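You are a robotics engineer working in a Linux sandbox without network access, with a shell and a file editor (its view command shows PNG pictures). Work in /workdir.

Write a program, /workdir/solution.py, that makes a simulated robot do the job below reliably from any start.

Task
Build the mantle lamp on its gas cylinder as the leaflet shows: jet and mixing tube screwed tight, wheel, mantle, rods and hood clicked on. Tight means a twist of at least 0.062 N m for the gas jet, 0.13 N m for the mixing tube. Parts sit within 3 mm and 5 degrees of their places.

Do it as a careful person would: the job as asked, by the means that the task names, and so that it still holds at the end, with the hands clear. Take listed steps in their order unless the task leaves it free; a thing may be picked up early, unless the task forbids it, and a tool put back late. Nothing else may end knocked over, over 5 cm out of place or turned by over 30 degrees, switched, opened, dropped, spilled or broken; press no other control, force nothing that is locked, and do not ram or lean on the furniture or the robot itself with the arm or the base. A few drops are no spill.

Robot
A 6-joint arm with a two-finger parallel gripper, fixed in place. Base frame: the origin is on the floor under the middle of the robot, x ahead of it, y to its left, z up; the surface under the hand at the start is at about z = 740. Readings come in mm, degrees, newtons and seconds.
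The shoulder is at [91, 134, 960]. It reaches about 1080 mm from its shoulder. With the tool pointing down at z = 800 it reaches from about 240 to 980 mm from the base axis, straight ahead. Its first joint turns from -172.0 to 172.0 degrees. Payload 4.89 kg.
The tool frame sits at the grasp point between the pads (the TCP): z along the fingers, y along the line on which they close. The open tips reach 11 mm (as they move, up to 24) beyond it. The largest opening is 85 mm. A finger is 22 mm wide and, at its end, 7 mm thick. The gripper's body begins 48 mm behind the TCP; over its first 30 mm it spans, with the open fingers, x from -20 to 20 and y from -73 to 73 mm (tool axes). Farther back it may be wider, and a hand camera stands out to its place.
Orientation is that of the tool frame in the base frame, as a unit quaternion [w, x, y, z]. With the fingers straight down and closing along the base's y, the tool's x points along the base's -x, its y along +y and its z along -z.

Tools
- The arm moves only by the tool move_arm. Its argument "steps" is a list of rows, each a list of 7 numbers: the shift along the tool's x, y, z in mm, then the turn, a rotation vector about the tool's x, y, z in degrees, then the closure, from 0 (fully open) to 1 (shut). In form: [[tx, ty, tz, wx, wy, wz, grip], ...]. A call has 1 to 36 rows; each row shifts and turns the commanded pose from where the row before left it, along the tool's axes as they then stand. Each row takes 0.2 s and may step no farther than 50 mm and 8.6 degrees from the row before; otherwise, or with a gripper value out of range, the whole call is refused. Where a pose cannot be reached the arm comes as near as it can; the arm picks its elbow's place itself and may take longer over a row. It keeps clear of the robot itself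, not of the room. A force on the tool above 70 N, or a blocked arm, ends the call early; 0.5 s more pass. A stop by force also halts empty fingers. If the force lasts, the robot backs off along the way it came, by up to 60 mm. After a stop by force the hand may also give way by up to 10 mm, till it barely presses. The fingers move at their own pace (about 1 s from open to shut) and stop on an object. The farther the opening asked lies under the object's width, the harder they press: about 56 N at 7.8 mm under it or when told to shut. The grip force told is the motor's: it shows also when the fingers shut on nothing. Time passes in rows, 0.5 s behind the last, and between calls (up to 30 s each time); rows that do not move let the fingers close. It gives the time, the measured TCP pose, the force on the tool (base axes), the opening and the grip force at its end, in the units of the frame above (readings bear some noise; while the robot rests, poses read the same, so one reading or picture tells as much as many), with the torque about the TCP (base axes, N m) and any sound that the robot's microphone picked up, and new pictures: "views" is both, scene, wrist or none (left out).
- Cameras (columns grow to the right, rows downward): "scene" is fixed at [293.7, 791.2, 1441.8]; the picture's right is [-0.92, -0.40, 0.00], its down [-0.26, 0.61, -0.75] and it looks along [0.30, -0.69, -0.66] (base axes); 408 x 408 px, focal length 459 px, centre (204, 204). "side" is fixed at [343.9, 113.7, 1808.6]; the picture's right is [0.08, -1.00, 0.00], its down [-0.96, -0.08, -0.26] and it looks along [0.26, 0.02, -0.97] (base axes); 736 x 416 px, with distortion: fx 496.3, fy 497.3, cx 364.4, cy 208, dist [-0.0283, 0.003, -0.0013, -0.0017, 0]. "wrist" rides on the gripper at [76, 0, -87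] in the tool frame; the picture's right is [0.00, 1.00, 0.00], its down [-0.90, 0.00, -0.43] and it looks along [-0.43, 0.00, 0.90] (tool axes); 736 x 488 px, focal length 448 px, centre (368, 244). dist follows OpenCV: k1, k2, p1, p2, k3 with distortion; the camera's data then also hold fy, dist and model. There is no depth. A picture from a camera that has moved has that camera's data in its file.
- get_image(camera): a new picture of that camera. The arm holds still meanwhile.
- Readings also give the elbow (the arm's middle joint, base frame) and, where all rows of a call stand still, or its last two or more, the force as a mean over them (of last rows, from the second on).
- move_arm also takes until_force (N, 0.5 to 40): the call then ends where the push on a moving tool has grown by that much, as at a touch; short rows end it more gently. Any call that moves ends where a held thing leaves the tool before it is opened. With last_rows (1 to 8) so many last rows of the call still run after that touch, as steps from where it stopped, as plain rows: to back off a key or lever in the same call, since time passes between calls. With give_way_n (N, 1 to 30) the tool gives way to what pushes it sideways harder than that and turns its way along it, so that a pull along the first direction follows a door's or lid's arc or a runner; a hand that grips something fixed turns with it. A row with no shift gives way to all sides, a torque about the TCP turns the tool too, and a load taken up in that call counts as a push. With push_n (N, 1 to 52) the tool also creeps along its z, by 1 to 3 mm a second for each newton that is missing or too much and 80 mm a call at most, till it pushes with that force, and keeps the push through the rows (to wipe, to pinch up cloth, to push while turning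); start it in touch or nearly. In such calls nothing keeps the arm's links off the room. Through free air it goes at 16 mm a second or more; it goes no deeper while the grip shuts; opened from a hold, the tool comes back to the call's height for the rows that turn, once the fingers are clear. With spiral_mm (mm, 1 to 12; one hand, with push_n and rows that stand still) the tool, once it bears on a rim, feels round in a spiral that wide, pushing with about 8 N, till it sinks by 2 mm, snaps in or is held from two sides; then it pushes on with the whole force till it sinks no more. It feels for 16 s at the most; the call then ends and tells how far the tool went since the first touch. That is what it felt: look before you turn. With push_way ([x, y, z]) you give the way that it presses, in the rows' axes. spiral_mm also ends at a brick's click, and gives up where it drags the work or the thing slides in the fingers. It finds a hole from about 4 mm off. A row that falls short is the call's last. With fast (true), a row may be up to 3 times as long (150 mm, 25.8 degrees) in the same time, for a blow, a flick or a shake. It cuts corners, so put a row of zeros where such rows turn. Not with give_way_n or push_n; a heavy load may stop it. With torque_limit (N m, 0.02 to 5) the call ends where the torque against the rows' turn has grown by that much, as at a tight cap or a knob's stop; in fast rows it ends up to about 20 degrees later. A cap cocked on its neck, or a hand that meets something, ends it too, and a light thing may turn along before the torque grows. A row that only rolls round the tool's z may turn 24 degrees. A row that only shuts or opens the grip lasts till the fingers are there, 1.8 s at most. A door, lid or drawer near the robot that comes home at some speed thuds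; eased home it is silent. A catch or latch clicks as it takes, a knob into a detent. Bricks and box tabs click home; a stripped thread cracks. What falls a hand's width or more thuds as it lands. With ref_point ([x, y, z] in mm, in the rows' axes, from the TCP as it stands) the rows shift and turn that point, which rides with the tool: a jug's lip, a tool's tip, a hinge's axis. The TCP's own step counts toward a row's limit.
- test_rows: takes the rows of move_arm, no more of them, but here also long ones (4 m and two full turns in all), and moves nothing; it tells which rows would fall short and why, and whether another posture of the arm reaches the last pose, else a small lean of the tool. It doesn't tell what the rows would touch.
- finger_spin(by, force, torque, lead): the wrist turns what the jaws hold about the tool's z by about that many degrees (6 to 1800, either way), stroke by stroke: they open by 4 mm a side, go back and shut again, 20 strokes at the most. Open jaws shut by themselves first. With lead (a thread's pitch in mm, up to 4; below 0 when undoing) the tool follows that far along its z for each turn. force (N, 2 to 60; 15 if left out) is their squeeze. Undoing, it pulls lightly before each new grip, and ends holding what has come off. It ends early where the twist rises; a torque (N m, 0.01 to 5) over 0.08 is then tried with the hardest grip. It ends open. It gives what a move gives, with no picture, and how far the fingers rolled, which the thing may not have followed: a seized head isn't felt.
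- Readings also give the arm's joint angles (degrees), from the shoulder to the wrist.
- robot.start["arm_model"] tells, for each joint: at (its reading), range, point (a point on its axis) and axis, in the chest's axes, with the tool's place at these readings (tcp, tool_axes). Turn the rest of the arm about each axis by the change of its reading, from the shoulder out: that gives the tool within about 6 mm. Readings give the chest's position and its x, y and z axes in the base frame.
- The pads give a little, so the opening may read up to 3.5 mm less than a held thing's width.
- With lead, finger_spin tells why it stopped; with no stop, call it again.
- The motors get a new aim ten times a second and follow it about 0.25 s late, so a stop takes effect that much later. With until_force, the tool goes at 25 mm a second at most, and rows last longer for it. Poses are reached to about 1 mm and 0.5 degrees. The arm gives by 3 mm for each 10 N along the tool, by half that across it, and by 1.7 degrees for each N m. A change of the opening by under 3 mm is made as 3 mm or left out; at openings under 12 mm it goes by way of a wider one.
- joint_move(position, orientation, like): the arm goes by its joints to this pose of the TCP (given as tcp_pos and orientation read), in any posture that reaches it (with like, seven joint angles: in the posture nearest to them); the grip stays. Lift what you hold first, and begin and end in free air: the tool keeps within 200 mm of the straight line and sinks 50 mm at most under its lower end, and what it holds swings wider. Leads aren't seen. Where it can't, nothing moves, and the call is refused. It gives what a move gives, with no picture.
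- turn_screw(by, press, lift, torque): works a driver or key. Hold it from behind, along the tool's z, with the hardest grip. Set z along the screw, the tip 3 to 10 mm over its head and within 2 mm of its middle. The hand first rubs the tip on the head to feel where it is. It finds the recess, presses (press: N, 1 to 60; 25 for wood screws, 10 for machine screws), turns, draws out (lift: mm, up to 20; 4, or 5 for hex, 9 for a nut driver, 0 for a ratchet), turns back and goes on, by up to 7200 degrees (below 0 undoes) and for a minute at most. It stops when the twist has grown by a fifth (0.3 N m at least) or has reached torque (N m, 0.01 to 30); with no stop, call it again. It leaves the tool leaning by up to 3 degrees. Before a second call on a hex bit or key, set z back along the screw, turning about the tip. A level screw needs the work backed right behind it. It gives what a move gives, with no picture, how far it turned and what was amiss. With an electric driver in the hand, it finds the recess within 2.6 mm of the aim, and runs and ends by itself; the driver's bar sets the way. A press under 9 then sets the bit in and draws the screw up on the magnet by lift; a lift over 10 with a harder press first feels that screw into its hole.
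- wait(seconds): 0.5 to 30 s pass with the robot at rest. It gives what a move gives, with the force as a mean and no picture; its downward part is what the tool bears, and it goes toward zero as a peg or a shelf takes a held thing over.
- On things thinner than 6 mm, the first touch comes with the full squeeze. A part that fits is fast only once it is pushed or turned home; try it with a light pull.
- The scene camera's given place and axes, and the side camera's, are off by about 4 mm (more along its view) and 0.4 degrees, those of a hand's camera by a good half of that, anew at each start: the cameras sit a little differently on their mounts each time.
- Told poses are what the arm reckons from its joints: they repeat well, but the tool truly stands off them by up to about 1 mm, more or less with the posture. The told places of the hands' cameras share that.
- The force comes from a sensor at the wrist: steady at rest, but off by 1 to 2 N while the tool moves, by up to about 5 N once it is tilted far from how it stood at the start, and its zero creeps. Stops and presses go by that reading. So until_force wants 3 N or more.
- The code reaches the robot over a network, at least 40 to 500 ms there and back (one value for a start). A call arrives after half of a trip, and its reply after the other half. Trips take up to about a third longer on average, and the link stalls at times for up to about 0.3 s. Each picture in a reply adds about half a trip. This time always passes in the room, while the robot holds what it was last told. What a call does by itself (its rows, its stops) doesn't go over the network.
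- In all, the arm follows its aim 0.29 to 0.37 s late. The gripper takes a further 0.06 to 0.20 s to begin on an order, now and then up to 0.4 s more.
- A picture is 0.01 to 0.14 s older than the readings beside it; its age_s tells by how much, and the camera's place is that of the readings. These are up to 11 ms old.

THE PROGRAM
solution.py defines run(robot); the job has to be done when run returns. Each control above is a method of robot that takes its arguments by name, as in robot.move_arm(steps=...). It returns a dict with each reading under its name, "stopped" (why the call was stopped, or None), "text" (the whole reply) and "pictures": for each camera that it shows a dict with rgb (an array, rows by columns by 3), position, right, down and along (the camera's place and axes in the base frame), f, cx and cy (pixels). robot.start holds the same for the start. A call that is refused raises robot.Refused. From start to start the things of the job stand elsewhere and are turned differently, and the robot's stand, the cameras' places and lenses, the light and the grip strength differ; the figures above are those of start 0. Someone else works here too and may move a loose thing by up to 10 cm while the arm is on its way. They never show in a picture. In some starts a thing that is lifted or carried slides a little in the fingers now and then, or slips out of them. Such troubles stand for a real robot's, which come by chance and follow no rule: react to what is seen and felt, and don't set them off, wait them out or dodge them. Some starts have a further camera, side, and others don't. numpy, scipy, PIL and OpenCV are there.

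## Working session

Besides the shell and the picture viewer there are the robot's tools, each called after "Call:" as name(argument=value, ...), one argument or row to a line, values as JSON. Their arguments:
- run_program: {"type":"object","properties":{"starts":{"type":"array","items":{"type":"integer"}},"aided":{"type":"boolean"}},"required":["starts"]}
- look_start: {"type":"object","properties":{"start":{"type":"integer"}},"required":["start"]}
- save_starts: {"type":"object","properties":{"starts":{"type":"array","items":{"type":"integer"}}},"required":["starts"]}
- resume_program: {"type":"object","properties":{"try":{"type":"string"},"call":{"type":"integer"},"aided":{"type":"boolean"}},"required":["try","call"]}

Start 0 reads:
time: 0.0
tcp_pos: [573.6, 20.0, 1049.0]
orientation: [0.0, -0.001, 1.0, 0.001]
wrist_force: [0.0, 0.0, 0.0]
moment: [0.0, 0.0, 0.0]
gripper_width: 85.1
grip_force: 0.0
joint angles: [-13.0, 2.1, 0.0, 101.7, 103.8, 89.9, -13.1]
elbow: [77.1, 3.3, 1385.1]
chest position: [-0.0, -0.0, 959.9]
chest axes: [[1.0, 0.0004, 0.0], [-0.0004, 1.0, 0.0], [0.0, 0.0, 1.0]]
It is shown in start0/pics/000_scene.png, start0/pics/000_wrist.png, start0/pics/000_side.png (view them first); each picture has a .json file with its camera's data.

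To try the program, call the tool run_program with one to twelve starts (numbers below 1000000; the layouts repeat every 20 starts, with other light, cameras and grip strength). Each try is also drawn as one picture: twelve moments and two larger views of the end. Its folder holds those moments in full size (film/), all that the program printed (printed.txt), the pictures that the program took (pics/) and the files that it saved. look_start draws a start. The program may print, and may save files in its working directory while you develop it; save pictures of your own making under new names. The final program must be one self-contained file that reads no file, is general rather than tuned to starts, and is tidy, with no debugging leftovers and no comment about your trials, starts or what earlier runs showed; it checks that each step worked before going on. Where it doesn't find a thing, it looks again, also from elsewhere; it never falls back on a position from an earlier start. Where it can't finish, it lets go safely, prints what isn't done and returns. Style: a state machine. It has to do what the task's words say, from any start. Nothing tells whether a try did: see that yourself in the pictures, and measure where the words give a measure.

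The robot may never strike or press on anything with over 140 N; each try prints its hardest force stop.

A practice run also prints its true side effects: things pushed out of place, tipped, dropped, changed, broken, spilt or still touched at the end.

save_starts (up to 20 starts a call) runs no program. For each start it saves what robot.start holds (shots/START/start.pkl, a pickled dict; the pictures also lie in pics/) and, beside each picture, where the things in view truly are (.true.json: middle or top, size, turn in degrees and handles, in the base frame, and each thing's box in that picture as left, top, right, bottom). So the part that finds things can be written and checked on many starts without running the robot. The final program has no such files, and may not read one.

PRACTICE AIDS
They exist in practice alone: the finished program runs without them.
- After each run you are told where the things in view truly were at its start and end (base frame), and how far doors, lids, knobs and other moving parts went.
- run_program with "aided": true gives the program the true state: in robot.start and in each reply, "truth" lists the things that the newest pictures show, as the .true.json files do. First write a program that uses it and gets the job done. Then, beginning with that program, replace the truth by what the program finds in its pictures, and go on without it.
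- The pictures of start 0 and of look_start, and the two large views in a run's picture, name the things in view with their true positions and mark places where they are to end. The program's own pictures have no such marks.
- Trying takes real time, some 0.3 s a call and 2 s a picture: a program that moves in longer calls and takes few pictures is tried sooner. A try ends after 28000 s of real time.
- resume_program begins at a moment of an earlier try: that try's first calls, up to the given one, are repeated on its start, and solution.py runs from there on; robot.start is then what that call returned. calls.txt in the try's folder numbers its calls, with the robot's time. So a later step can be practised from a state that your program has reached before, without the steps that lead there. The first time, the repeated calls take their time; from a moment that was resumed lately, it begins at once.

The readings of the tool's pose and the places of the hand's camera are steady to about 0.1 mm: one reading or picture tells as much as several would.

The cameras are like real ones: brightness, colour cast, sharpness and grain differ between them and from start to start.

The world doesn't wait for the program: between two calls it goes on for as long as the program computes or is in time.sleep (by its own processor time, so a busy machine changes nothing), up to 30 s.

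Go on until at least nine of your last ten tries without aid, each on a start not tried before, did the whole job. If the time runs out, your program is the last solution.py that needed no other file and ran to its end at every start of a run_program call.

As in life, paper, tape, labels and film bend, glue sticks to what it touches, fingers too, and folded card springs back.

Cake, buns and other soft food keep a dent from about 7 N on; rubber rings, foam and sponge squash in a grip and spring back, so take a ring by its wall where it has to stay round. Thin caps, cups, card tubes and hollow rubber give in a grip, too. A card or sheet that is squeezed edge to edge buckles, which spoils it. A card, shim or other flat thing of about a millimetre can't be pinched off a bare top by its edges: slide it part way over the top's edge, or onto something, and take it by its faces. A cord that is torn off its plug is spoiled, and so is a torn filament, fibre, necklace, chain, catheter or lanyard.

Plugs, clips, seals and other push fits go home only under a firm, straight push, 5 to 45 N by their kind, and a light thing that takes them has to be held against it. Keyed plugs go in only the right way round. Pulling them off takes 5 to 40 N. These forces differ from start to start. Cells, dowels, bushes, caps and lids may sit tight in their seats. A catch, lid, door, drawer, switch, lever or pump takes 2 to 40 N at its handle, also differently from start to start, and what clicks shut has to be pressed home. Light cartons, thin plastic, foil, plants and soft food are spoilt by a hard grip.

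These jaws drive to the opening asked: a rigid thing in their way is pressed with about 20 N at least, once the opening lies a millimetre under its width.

```bash
cd /workdir; ls -laR . | head -50; cat start0/pics/*.json; nproc; free -g; python3 -V
```

```text
.:
total 16
drwxr-xr-x  4 agent agent 4096 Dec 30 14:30 .
drwxr-xr-x 22 root  root  4096 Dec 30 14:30 ..
drwxr-xr-x  2 agent agent 4096 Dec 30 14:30 pics
drwxr-xr-x  3 agent agent 4096 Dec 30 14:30 start0

./pics:
total 8
drwxr-xr-x 2 agent agent 4096 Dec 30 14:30 .
drwxr-xr-x 4 agent agent 4096 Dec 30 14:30 ..

./start0:
total 12
drwxr-xr-x 3 agent agent 4096 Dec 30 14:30 .
drwxr-xr-x 4 agent agent 4096 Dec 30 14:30 ..
drwxr-xr-x 2 agent agent 4096 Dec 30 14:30 pics

./start0/pics:
total 1344
drwxr-xr-x 2 agent agent   4096 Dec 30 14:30 .
drwxr-xr-x 3 agent agent   4096 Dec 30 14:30 ..
-rw-r--r-- 1 agent agent    197 Jan  1  1970 000_scene.json
-rw-r--r-- 1 agent agent 314816 Jan  1  1970 000_scene.png
-rw-r--r-- 1 agent agent    275 Jan  1  1970 000_side.json
-rw-r--r-- 1 agent agent 508783 Jan  1  1970 000_side.png
-rw-r--r-- 1 agent agent    191 Jan  1  1970 000_wrist.json
-rw-r--r-- 1 agent agent 527583 Jan  1  1970 000_wrist.png
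{"position": [293.7, 791.2, 1441.8], "right": [-0.9179, -0.3968, 0.0], "down": [-0.2629, 0.6081, -0.7491], "along": [0.2972, -0.6876, -0.6625], "f": 459.2, "cx": 204.0, "cy": 204.0, "age_s": 0.088}{"position": [343.9, 113.7, 1808.6], "right": [0.0784, -0.9969, 0.0], "down": [-0.9633, -0.0758, -0.2576], "along": [0.2568, 0.0202, -0.9663], "f": 496.3, "cx": 364.4, "cy": 208.0, "fy": 497.3, "dist": [-0.0283, 0.003, -0.0013, -0.0017, 0], "model": "radial", "age_s": 0.107}{"position": [498.2, 20.3, 1136.4], "right": [-0.003, 1.0, 0.0006], "down": [0.9034, 0.0023, 0.4287], "along": [0.4287, 0.0018, -0.9034], "f": 447.8, "cx": 368.0, "cy": 244.0, "age_s": 0.098}2
               total        used        free      shared  buff/cache   available
Mem:               3           0           3           0           0           3
Swap:              0           0           0
Python 3.13.15
```

View /workdir/start0/pics/000_scene.png

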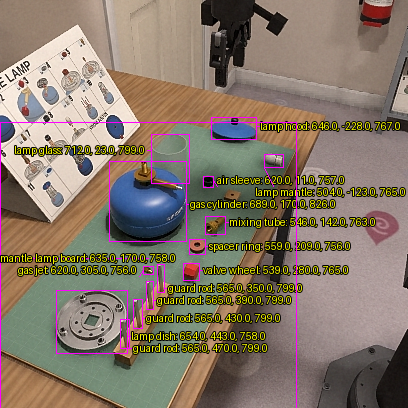

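View /workdir/start0/pics/000_wrist.png

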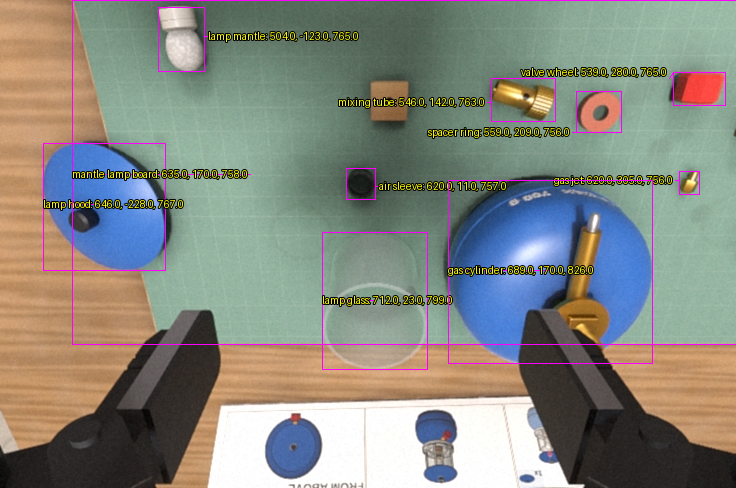

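View /workdir/start0/pics/000_side.png

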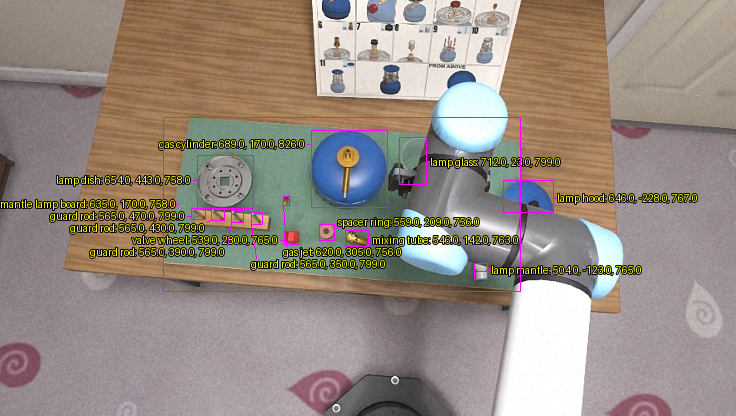

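Call:
save_starts(
  starts=[0,1,2,3,4,5,6,7,8,9,10,11,12,13,14,15,16,17,18,19],
)

```text
shots/0: start.pkl, pics/000_scene.true.json, pics/000_wrist.true.json, pics/000_side.true.json
shots/1: start.pkl, pics/000_scene.true.json, pics/000_wrist.true.json, pics/000_side.true.json
shots/2: start.pkl, pics/000_scene.true.json, pics/000_wrist.true.json, pics/000_side.true.json
shots/3: start.pkl, pics/000_scene.true.json, pics/000_wrist.true.json, pics/000_side.true.json
shots/4: start.pkl, pics/000_scene.true.json, pics/000_wrist.true.json, pics/000_side.true.json
shots/5: start.pkl, pics/000_scene.true.json, pics/000_wrist.true.json, pics/000_side.true.json
shots/6: start.pkl, pics/000_scene.true.json, pics/000_wrist.true.json, pics/000_side.true.json
shots/7: start.pkl, pics/000_scene.true.json, pics/000_wrist.true.json, pics/000_side.true.json
shots/8: start.pkl, pics/000_scene.true.json, pics/000_wrist.true.json, pics/000_side.true.json
shots/9: start.pkl, pics/000_scene.true.json, pics/000_wrist.true.json, pics/000_side.true.json
shots/10: start.pkl, pics/000_scene.true.json, pics/000_wrist.true.json, pics/000_side.true.json
shots/11: start.pkl, pics/000_scene.true.json, pics/000_wrist.true.json, pics/000_side.true.json
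shots/12: start.pkl, pics/000_scene.true.json, pics/000_wrist.true.json, pics/000_side.true.json
shots/13: start.pkl, pics/000_scene.true.json, pics/000_wrist.true.json, pics/000_side.true.json
shots/14: start.pkl, pics/000_scene.true.json, pics/000_wrist.true.json, pics/000_side.true.json
shots/15: start.pkl, pics/000_scene.true.json, pics/000_wrist.true.json, pics/000_side.true.json
shots/16: start.pkl, pics/000_scene.true.json, pics/000_wrist.true.json, pics/000_side.true.json
shots/17: start.pkl, pics/000_scene.true.json, pics/000_wrist.true.json, pics/000_side.true.json
shots/18: start.pkl, pics/000_scene.true.json, pics/000_wrist.true.json, pics/000_side.true.json
shots/19: start.pkl, pics/000_scene.true.json, pics/000_wrist.true.json, pics/000_side.true.json
```

```bash
cd /workdir; ls shots/0 shots/0/pics; cat shots/0/pics/000_side.true.json; echo; python3 -c "
import pickle
d=pickle.load(open('shots/0/start.pkl','rb'))
for k,v in d.items():
    if k=='pictures':
        for c,p in v.items(): print(c,{a:(b if a!='rgb' else b.shape) for a,b in p.items()})
    else: print(k,v)
"; pip list 2>/dev/null
```

```text
shots/0:
pics
start.pkl

shots/0/pics:
000_scene.json
000_scene.png
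000_scene.true.json
000_side.json
000_side.png
000_side.true.json
000_wrist.json
000_wrist.png
000_wrist.true.json
{"time_s": 0.0, "things": [{"name": "lamp dish", "centre": [654.0, 443.0, 758.0], "size": [120.0, 120.0, 14.0], "yaw": -82.0, "tilt": 0, "foot_top_z": [751.0, 765.0], "box": [197, 155, 253, 208]}, {"name": "spacer ring", "centre": [559.0, 209.0, 756.0], "size": [32.0, 32.0, 10.0], "yaw": 46.0, "tilt": 0, "foot_top_z": [751.0, 761.0], "box": [319, 224, 334, 240]}, {"name": "air sleeve", "centre": [620.0, 11.0, 757.0], "size": [25.0, 25.0, 13.0], "yaw": -18.0, "tilt": 0, "foot_top_z": [751.0, 764.0]}, {"name": "lamp glass", "centre": [712.0, 23.0, 799.0], "size": [84.0, 84.0, 96.0], "yaw": 158.0, "tilt": 0, "foot_top_z": [751.0, 847.0], "box": [399, 137, 426, 184]}, {"name": "valve wheel", "centre": [539.0, 280.0, 765.0], "size": [29.0, 29.0, 22.0], "yaw": -90.0, "tilt": 90, "foot_top_z": [751.0, 780.0], "box": [284, 231, 299, 244]}, {"name": "gas jet", "centre": [620.0, 305.0, 756.0], "size": [12.0, 10.0, 20.0], "yaw": 81.0, "tilt": 90, "foot_top_z": [751.0, 761.0], "box": [283, 196, 289, 205]}, {"name": "mixing tube", "centre": [546.0, 142.0, 763.0], "size": [26.0, 26.0, 44.0], "yaw": -161.0, "tilt": 98, "foot_top_z": [745.0, 781.0], "box": [345, 230, 368, 246]}, {"name": "lamp mantle", "centre": [504.0, -123.0, 765.0], "size": [28.0, 28.0, 43.0], "yaw": 109.0, "tilt": 87, "foot_top_z": [747.0, 782.0], "box": [474, 263, 487, 279]}, {"name": "guard rod", "centre": [565.0, 470.0, 799.0], "size": [7.0, 7.0, 96.0], "yaw": -90.0, "tilt": 0, "foot_top_z": [751.0, 847.0], "box": [191, 208, 205, 219]}, {"name": "guard rod", "centre": [565.0, 430.0, 799.0], "size": [7.0, 7.0, 96.0], "yaw": -90.0, "tilt": 0, "foot_top_z": [751.0, 847.0], "box": [211, 209, 224, 220]},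 {"name": "guard rod", "centre": [565.0, 390.0, 799.0], "size": [7.0, 7.0, 96.0], "yaw": -90.0, "tilt": 0, "foot_top_z": [751.0, 847.0], "box": [231, 210, 243, 222]}, {"name": "guard rod", "centre": [565.0, 350.0, 799.0], "size": [7.0, 7.0, 96.0], "yaw": -90.0, "tilt": 0, "foot_top_z": [751.0, 847.0], "box": [251, 212, 262, 224]}, {"name": "lamp hood", "centre": [646.0, -228.0, 767.0], "size": [124.0, 124.0, 40.0], "yaw": 90.0, "tilt": 13, "foot_top_z": [734.0, 801.0], "box": [503, 180, 553, 212]}, {"name": "gas cylinder", "centre": [689.0, 170.0, 826.0], "size": [160.0, 162.0, 150.0], "yaw": -90.0, "tilt": 0, "foot_top_z": [751.0, 901.0], "box": [311, 130, 387, 207]}, {"name": "mantle lamp board", "centre": [635.0, 170.0, 758.0], "size": [760.0, 340.0, 37.0], "yaw": -90.0, "tilt": 0, "foot_top_z": [740.0, 777.0], "box": [163, 117, 520, 291]}]}
stopped None
text time: 0.0
tcp_pos: [573.6, 20.0, 1049.0]
orientation: [0.0, -0.001, 1.0, 0.001]
wrist_force: [0.0, 0.0, 0.0]
moment: [0.0, 0.0, 0.0]
gripper_width: 85.1
grip_force: 0.0
joint angles: [-13.0, 2.1, 0.0, 101.7, 103.8, 89.9, -13.1]
elbow: [77.1, 3.3, 1385.1]
chest position: [-0.0, -0.0, 959.9]
chest axes: [[1.0, 0.0004, 0.0], [-0.0004, 1.0, 0.0], [0.0, 0.0, 1.0]]
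time 0.0
tcp_pos [573.6, 20.0, 1049.0]
orientation [0.0, -0.001, 1.0, 0.001]
wrist_force [0.0, 0.0, 0.0]
moment [0.0, 0.0, 0.0]
gripper_width 85.1
grip_force 0.0
joint angles [-13.0, 2.1, 0.0, 101.7, 103.8, 89.9, -13.1]
elbow [77.1, 3.3, 1385.1]
chest position [-0.0, -0.0, 959.9]
chest axes [[1.0, 0.0004, 0.0], [-0.0004, 1.0, 0.0], [0.0, 0.0, 1.0]]
scene {'position': array([ 293.7,  791.2, 1441.8]), 'right': array([-0.9179, -0.3968,  0.    ]), 'down': array([-0.2629,  0.6081, -0.7491]), 'along': array([ 0.2972, -0.6876, -0.6625]), 'f': 459.2, 'cx': 204.0, 'cy': 204.0, 'age_s': 0.088, 'rgb': (408, 408, 3)}
wrist {'position': array([ 498.2,   20.3, 1136.4]), 'right': array([-3.e-03,  1.e+00,  6.e-04]), 'down': array([0.9034, 0.0023, 0.4287]), 'along': array([ 0.4287,  0.0018, -0.9034]), 'f': 447.8, 'cx': 368.0, 'cy': 244.0, 'age_s': 0.098, 'rgb': (488, 736, 3)}
side {'position': array([ 343.9,  113.7, 1808.6]), 'right': array([ 0.0784, -0.9969,  0.    ]), 'down': array([-0.9633, -0.0758, -0.2576]), 'along': array([ 0.2568,  0.0202, -0.9663]), 'f': 496.3, 'cx': 364.4, 'cy': 208.0, 'fy': 497.3, 'dist': array([-0.0283,  0.003 , -0.0013, -0.0017,  0.    ]), 'model': 'radial', 'age_s': 0.107, 'rgb': (416, 736, 3)}
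arm_model {'at': [-12.95, 2.09, 0.0, 101.71, 103.77, 89.94, -13.05], 'range': [[-170.0, 170.0], [-95.0, 112.0], [0.0, 0.0], [2.0, 164.0], [-66.0, 273.0], [-170.0, 170.0], [-175.0, 175.0]], 'point': [[60.0, 0.0, 0.0], [90.9, 134.5, 0.0], [90.9, 134.5, 0.0], [76.7, 3.3, 424.7], [447.7, -82.0, 331.2], [476.2, 41.8, 331.2], [573.6, 19.5, 231.1]], 'axis': [[0.0, 0.0, 1.0], [0.2241, 0.9746, 0.0], [0.0, 0.0, 0.0], [0.2241, 0.9746, 0.0], [-0.2241, -0.9746, 0.0], [-0.9746, 0.2241, 0.0006], [-0.0003, 0.0012, -1.0]], 'slides': [False, False, False, False, False, False, False], 'tcp': [573.5, 19.7, 89.1], 'tool_axes': [[-1.0, -0.0018, 0.0003], [-0.0018, 1.0, 0.0012], [-0.0003, 0.0012, -1.0]]}
```

```bash
cd /workdir; python3 -c "
import json,pickle,glob
for s in range(20):
    th={}
    d=pickle.load(open(f'shots/{s}/start.pkl','rb'))
    print('== start',s,d['tcp_pos'],d['orientation'],d['chest position'],list(d['pictures']),[p['rgb'].shape for p in d['pictures'].values()],round(d['pictures']['wrist']['f']),d['joint angles'])
    seen=set()
    for f in sorted(glob.glob(f'shots/{s}/pics/*.true.json')):
        for t in json.load(open(f))['things']:
            k=(t['name'],tuple(t['centre']))
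            if k in seen: continue
            seen.add(k)
            th[k]=t
    for k in sorted(th):
        t=th[k]
        if s<5 or 0: print('  ',t['name'],t['centre'],t['size'],t['yaw'],t['tilt'],t['foot_top_z'],{a:b for a,b in t.items() if a not in ('name','centre','size','yaw','tilt','foot_top_z','box')})
"
python3 -c "
import numpy, scipy, PIL, cv2; print(numpy.__version__, scipy.__version__, PIL.__version__, cv2.__version__)"; python3 -c "import matplotlib"; python3 -c "import sklearn"; python3 -c "import torch"; which gcc g++ cc
```

```text
== start 0 [573.6, 20.0, 1049.0] [0.0, -0.001, 1.0, 0.001] [-0.0, -0.0, 959.9] ['scene', 'wrist', 'side'] [(408, 408, 3), (488, 736, 3), (416, 736, 3)] 448 [-13.0, 2.1, 0.0, 101.7, 103.8, 89.9, -13.1]
   air sleeve [620.0, 11.0, 757.0] [25.0, 25.0, 13.0] -18.0 0 [751.0, 764.0] {}
   gas cylinder [689.0, 170.0, 826.0] [160.0, 162.0, 150.0] -90.0 0 [751.0, 901.0] {}
   gas jet [620.0, 305.0, 756.0] [12.0, 10.0, 20.0] 81.0 90 [751.0, 761.0] {}
   guard rod [565.0, 350.0, 799.0] [7.0, 7.0, 96.0] -90.0 0 [751.0, 847.0] {}
   guard rod [565.0, 390.0, 799.0] [7.0, 7.0, 96.0] -90.0 0 [751.0, 847.0] {}
   guard rod [565.0, 430.0, 799.0] [7.0, 7.0, 96.0] -90.0 0 [751.0, 847.0] {}
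   guard rod [565.0, 470.0, 799.0] [7.0, 7.0, 96.0] -90.0 0 [751.0, 847.0] {}
   lamp dish [654.0, 443.0, 758.0] [120.0, 120.0, 14.0] -82.0 0 [751.0, 765.0] {}
   lamp glass [712.0, 23.0, 799.0] [84.0, 84.0, 96.0] 158.0 0 [751.0, 847.0] {}
   lamp hood [646.0, -228.0, 767.0] [124.0, 124.0, 40.0] 90.0 13 [734.0, 801.0] {}
   lamp mantle [504.0, -123.0, 765.0] [28.0, 28.0, 43.0] 109.0 87 [747.0, 782.0] {}
   mantle lamp board [635.0, 170.0, 758.0] [760.0, 340.0, 37.0] -90.0 0 [740.0, 777.0] {}
   mixing tube [546.0, 142.0, 763.0] [26.0, 26.0, 44.0] -161.0 98 [745.0, 781.0] {}
   spacer ring [559.0, 209.0, 756.0] [32.0, 32.0, 10.0] 46.0 0 [751.0, 761.0] {}
   valve wheel [539.0, 280.0, 765.0] [29.0, 29.0, 22.0] -90.0 90 [751.0, 780.0] {}
== start 1 [344.2, 465.8, 1064.5] [0.0, 0.001, 1.0, 0.0] [-0.0, -0.0, 960.0] ['scene', 'wrist', 'side'] [(408, 408, 3), (488, 736, 3), (416, 736, 3)] 448 [44.4, 6.0, 0.0, 95.2, 101.2, 89.9, 44.4]
   air sleeve [651.0, 121.0, 757.0] [25.0, 25.0, 13.0] 68.0 0 [751.0, 764.0] {}
   gas jet [745.0, 144.0, 756.0] [12.0, 10.0, 20.0] -105.0 90 [751.0, 761.0] {}
   guard rod [715.0, 450.0, 799.0] [7.0, 7.0, 96.0] -90.0 0 [751.0, 847.0] {}
   guard rod [715.0, 490.0, 799.0] [7.0, 7.0, 96.0] -90.0 0 [751.0, 847.0] {}
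   guard rod [715.0, 530.0, 799.0] [7.0, 7.0, 96.0] -90.0 0 [751.0, 847.0] {}
   guard rod [715.0, 570.0, 799.0] [7.0, 7.0, 96.0] -90.0 0 [751.0, 847.0] {}
   lamp dish [807.0, 441.0, 758.0] [120.0, 120.0, 14.0] -180.0 0 [751.0, 765.0] {}
   lamp glass [819.0, 125.0, 799.0] [84.0, 84.0, 96.0] -179.0 0 [751.0, 847.0] {}
   lamp hood [855.0, -35.0, 771.0] [124.0, 124.0, 40.0] -90.0 0 [751.0, 791.0] {}
   lamp mantle [721.0, -74.0, 765.0] [28.0, 28.0, 43.0] -50.0 87 [746.0, 783.0] {}
   mixing tube [700.0, 220.0, 773.0] [26.0, 26.0, 44.0] -90.0 0 [751.0, 795.0] {}
   spacer ring [724.0, 293.0, 756.0] [32.0, 32.0, 10.0] -16.0 0 [751.0, 761.0] {}
   valve wheel [689.0, 380.0, 765.0] [29.0, 29.0, 22.0] -90.0 90 [751.0, 780.0] {}
== start 2 [315.2, 384.5, 1067.4] [0.0, -0.001, 1.0, 0.0] [-0.3, 0.0, 960.0] ['scene', 'wrist', 'side'] [(408, 408, 3), (488, 736, 3), (416, 736, 3)] 448 [39.5, -5.9, 0.0, 106.7, 100.8, 90.0, 39.5]
   air sleeve [455.0, 231.0, 752.0] [25.0, 25.0, 13.0] 106.0 34 [738.0, 766.0] {}
   gas jet [469.0, 465.0, 756.0] [12.0, 10.0, 20.0] 40.0 90 [751.0, 761.0] {}
   guard rod [565.0, 450.0, 799.0] [7.0, 7.0, 96.0] -90.0 0 [751.0, 847.0] {}
   guard rod [565.0, 490.0, 799.0] [7.0, 7.0, 96.0] -90.0 0 [751.0, 847.0] {}
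   guard rod [565.0, 530.0, 799.0] [7.0, 7.0, 96.0] -90.0 0 [751.0, 847.0] {}
   guard rod [565.0, 570.0, 799.0] [7.0, 7.0, 96.0] -90.0 0 [751.0, 847.0] {}
   lamp dish [684.0, 553.0, 758.0] [120.0, 120.0, 14.0] 135.0 0 [751.0, 765.0] {}
   lamp glass [512.0, 85.0, 799.0] [84.0, 84.0, 96.0] -34.0 0 [751.0, 847.0] {}
   lamp hood [706.0, -118.0, 769.0] [124.0, 124.0, 40.0] -157.0 16 [728.0, 811.0] {}
   lamp mantle [574.0, -47.0, 765.0] [28.0, 28.0, 43.0] -113.0 87 [745.0, 784.0] {}
   mixing tube [570.0, 201.0, 763.0] [26.0, 26.0, 44.0] -62.0 98 [744.0, 782.0] {}
   spacer ring [545.0, 310.0, 756.0] [32.0, 32.0, 10.0] -90.0 0 [751.0, 761.0] {}
   valve wheel [539.0, 380.0, 765.0] [29.0, 29.0, 22.0] -90.0 90 [751.0, 780.0] {}
== start 3 [258.1, 457.1, 1097.9] [0.0, 0.0, 1.0, 0.0] [-0.0, -0.0, 960.1] ['scene', 'wrist', 'side'] [(408, 408, 3), (488, 736, 3), (416, 736, 3)] 448 [51.0, -1.3, 0.0, 97.8, 96.5, 90.0, 51.0]
   air sleeve [545.0, 205.0, 757.0] [25.0, 25.0, 13.0] 172.0 0 [751.0, 764.0] {}
   gas jet [515.0, 93.0, 756.0] [12.0, 10.0, 20.0] 138.0 90 [751.0, 761.0] {}
   guard rod [615.0, 450.0, 799.0] [7.0, 7.0, 96.0] -90.0 0 [751.0, 847.0] {}
   guard rod [615.0, 490.0, 799.0] [7.0, 7.0, 96.0] -90.0 0 [751.0, 847.0] {}
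   guard rod [615.0, 530.0, 799.0] [7.0, 7.0, 96.0] -90.0 0 [751.0, 847.0] {}
   guard rod [615.0, 570.0, 799.0] [7.0, 7.0, 96.0] -90.0 0 [751.0, 847.0] {}
   lamp dish [705.0, 628.0, 758.0] [120.0, 120.0, 14.0] -102.0 0 [751.0, 765.0] {}
   lamp glass [762.0, 104.0, 799.0] [84.0, 84.0, 96.0] -56.0 0 [751.0, 847.0] {}
   lamp hood [642.0, -65.0, 771.0] [124.0, 124.0, 40.0] 132.0 0 [751.0, 791.0] {}
   lamp mantle [898.0, -15.0, 754.0] [28.0, 28.0, 43.0] 173.0 87 [734.0, 773.0] {}
   mixing tube [600.0, 220.0, 773.0] [26.0, 26.0, 44.0] -90.0 0 [751.0, 795.0] {}
   spacer ring [595.0, 310.0, 756.0] [32.0, 32.0, 10.0] -90.0 0 [751.0, 761.0] {}
   valve wheel [589.0, 380.0, 765.0] [29.0, 29.0, 22.0] -90.0 90 [751.0, 780.0] {}
== start 4 [408.2, 198.8, 1055.7] [0.001, 0.001, 1.0, 0.001] [0.1, -0.2, 960.1] ['scene', 'wrist', 'side'] [(408, 408, 3), (488, 736, 3), (416, 736, 3)] 448 [10.2, -14.7, 0.0, 115.6, 101.0, 89.9, 10.2]
   air sleeve [493.0, 71.0, 757.0] [25.0, 25.0, 13.0] 59.0 0 [751.0, 764.0] {}
   gas cylinder [689.0, 170.0, 826.0] [160.0, 162.0, 150.0] -90.0 0 [751.0, 901.0] {}
   gas jet [565.0, -69.0, 756.0] [12.0, 10.0, 20.0] 0.0 90 [751.0, 761.0] {}
   guard rod [565.0, 350.0, 799.0] [7.0, 7.0, 96.0] -90.0 0 [751.0, 847.0] {}
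   guard rod [565.0, 390.0, 799.0] [7.0, 7.0, 96.0] -90.0 0 [751.0, 847.0] {}
   guard rod [565.0, 430.0, 799.0] [7.0, 7.0, 96.0] -90.0 0 [751.0, 847.0] {}
   guard rod [565.0, 470.0, 799.0] [7.0, 7.0, 96.0] -90.0 0 [751.0, 847.0] {}
   lamp dish [700.0, 427.0, 758.0] [120.0, 120.0, 14.0] 158.0 0 [751.0, 765.0] {}
   lamp glass [634.0, 6.0, 799.0] [84.0, 84.0, 96.0] 80.0 0 [751.0, 847.0] {}
   lamp hood [663.0, -179.0, 771.0] [124.0, 124.0, 40.0] 0.0 0 [751.0, 791.0] {}
   lamp mantle [610.0, -85.0, 765.0] [28.0, 28.0, 43.0] -78.0 87 [747.0, 783.0] {}
   mantle lamp board [635.0, 170.0, 758.0] [760.0, 340.0, 37.0] -90.0 0 [740.0, 777.0] {}
   mixing tube [577.0, 145.0, 763.0] [26.0, 26.0, 44.0] 21.0 98 [746.0, 779.0] {}
   spacer ring [539.0, 221.0, 756.0] [32.0, 32.0, 10.0] 61.0 0 [751.0, 761.0] {}
   valve wheel [539.0, 280.0, 765.0] [29.0, 29.0, 22.0] -90.0 90 [751.0, 780.0] {}
== start 5 [373.8, -291.9, 1057.0] [0.0, 0.0, 1.0, 0.0] [0.2, -0.0, 960.0] ['scene', 'wrist', 'side'] [(408, 408, 3), (488, 736, 3), (416, 736, 3)] 448 [-61.2, -10.4, 0.0, 112.0, 101.6, 90.0, -61.2]
== start 6 [558.9, 310.9, 1110.0] [0.001, 0.0, 1.0, 0.0] [0.1, -0.1, 960.1] ['scene', 'wrist', 'side'] [(408, 408, 3), (488, 736, 3), (416, 736, 3)] 448 [18.8, 10.9, 0.0, 82.8, 93.8, 90.0, 18.7]
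== start 7 [548.9, 113.0, 1051.2] [0.001, -0.001, 1.0, 0.0] [0.1, -0.1, 960.2] ['scene', 'wrist', 'side'] [(408, 408, 3), (488, 736, 3), (416, 736, 3)] 448 [-2.5, 0.3, 0.0, 103.3, 103.6, 90.0, -2.6]
== start 8 [441.3, 319.3, 1110.2] [-0.001, 0.0, 1.0, 0.0] [0.0, 0.0, 959.9] ['scene', 'wrist', 'side'] [(408, 408, 3), (488, 736, 3), (416, 736, 3)] 448 [24.3, -1.6, 0.0, 96.3, 94.7, 90.0, 24.3]
== start 9 [547.2, -164.6, 1068.5] [0.0, 0.001, 1.0, 0.002] [0.0, -0.2, 960.1] ['scene', 'wrist', 'side'] [(408, 408, 3), (488, 736, 3), (416, 736, 3)] 448 [-33.9, 1.6, 0.0, 99.3, 100.8, 89.8, -33.8]
== start 10 [560.3, 10.3, 1114.9] [-0.001, -0.001, 1.0, 0.0] [-0.1, -0.0, 960.1] ['scene', 'wrist', 'side'] [(408, 408, 3), (488, 736, 3), (416, 736, 3)] 448 [-14.3, -1.1, 0.0, 95.2, 94.0, 90.0, -14.4]
== start 11 [592.1, -173.8, 1101.5] [0.0, 0.0, 1.0, 0.0] [0.1, 0.1, 960.0] ['scene', 'wrist', 'side'] [(408, 408, 3), (488, 736, 3), (416, 736, 3)] 448 [-31.9, 7.2, 0.0, 88.4, 95.6, 90.0, -31.9]
== start 12 [375.3, 306.2, 1095.5] [0.0, 0.0, 1.0, 0.0] [0.1, -0.0, 959.9] ['scene', 'wrist', 'side'] [(408, 408, 3), (488, 736, 3), (416, 736, 3)] 448 [26.4, -9.6, 0.0, 105.7, 96.1, 90.0, 26.4]
== start 13 [572.4, -168.0, 1071.9] [0.0, -0.001, 1.0, 0.0] [-0.1, -0.1, 960.0] ['scene', 'wrist', 'side'] [(408, 408, 3), (488, 736, 3), (416, 736, 3)] 448 [-32.6, 4.9, 0.0, 95.3, 100.2, 90.0, -32.6]
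== start 14 [487.4, 372.0, 1086.5] [-0.001, 0.0, 1.0, 0.0] [0.1, -0.0, 959.8] ['scene', 'wrist', 'side'] [(408, 408, 3), (488, 736, 3), (416, 736, 3)] 448 [27.3, 8.4, 0.0, 89.2, 97.6, 90.0, 27.3]
== start 15 [633.5, -46.1, 1056.9] [0.0, 0.0, 1.0, 0.001] [0.0, -0.1, 959.8] ['scene', 'wrist', 'side'] [(408, 408, 3), (488, 736, 3), (416, 736, 3)] 448 [-18.1, 10.2, 0.0, 91.4, 101.6, 89.9, -18.1]
== start 16 [342.4, 439.0, 1084.2] [0.0, 0.0, 1.0, 0.0] [-0.0, -0.1, 960.0] ['scene', 'wrist', 'side'] [(408, 408, 3), (488, 736, 3), (416, 736, 3)] 448 [42.4, 2.3, 0.0, 96.3, 98.5, 90.0, 42.3]
== start 17 [567.3, -131.5, 1121.0] [0.0, 0.0, 1.0, 0.0] [0.0, 0.1, 959.8] ['scene', 'wrist', 'side'] [(408, 408, 3), (488, 736, 3), (416, 736, 3)] 448 [-29.4, 2.0, 0.0, 91.1, 93.2, 90.0, -29.4]
== start 18 [449.4, -79.6, 1062.5] [0.001, 0.0, 1.0, 0.0] [0.0, 0.1, 960.1] ['scene', 'wrist', 'side'] [(408, 408, 3), (488, 736, 3), (416, 736, 3)] 448 [-31.3, -15.4, 0.0, 115.0, 99.7, 90.0, -31.3]
== start 19 [523.4, -167.7, 1072.5] [0.0, -0.001, 1.0, 0.0] [0.0, -0.1, 960.2] ['scene', 'wrist', 'side'] [(408, 408, 3), (488, 736, 3), (416, 736, 3)] 448 [-35.7, -1.6, 0.0, 101.9, 100.4, 90.0, -35.7]
2.3.5 1.16.1 12.3.0 4.12.0Traceback (most recent call last):
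  File "<string>", line 1, in <module>
    import matplotlib
ModuleNotFoundError: No module named 'matplotlib'
Traceback (most recent call last):
  File "<string>", line 1, in <module>
    import sklearn
ModuleNotFoundError: No module named 'sklearn'
Traceback (most recent call last):
  File "<string>", line 1, in <module>
    import torch
ModuleNotFoundError: No module named 'torch'
which: no gcc in (/usr/local/sbin:/usr/local/bin:/usr/sbin:/usr/bin:/sbin:/bin)
which: no g++ in (/usr/local/sbin:/usr/local/bin:/usr/sbin:/usr/bin:/sbin:/bin)
which: no cc in (/usr/local/sbin:/usr/local/bin:/usr/sbin:/usr/bin:/sbin:/bin)
```

```bash
cd /workdir; mkdir -p view; python3 -c "
from PIL import Image
for cam,cols,rng in (('side',2,range(0,8)),('side',2,range(8,16)),('wrist',2,range(0,6))):
    ims=[Image.open(f'shots/{s}/pics/000_{cam}.png') for s in rng]
    w,h=ims[0].size
    W=Image.new('RGB',(w*cols,h*((len(ims)+cols-1)//cols)))
    for i,m in enumerate(ims): W.paste(m,(w*(i%cols),h*(i//cols)))
    W.save(f'view/m_{cam}_{rng[0]}.png')
"
```

```text
(no output)
```

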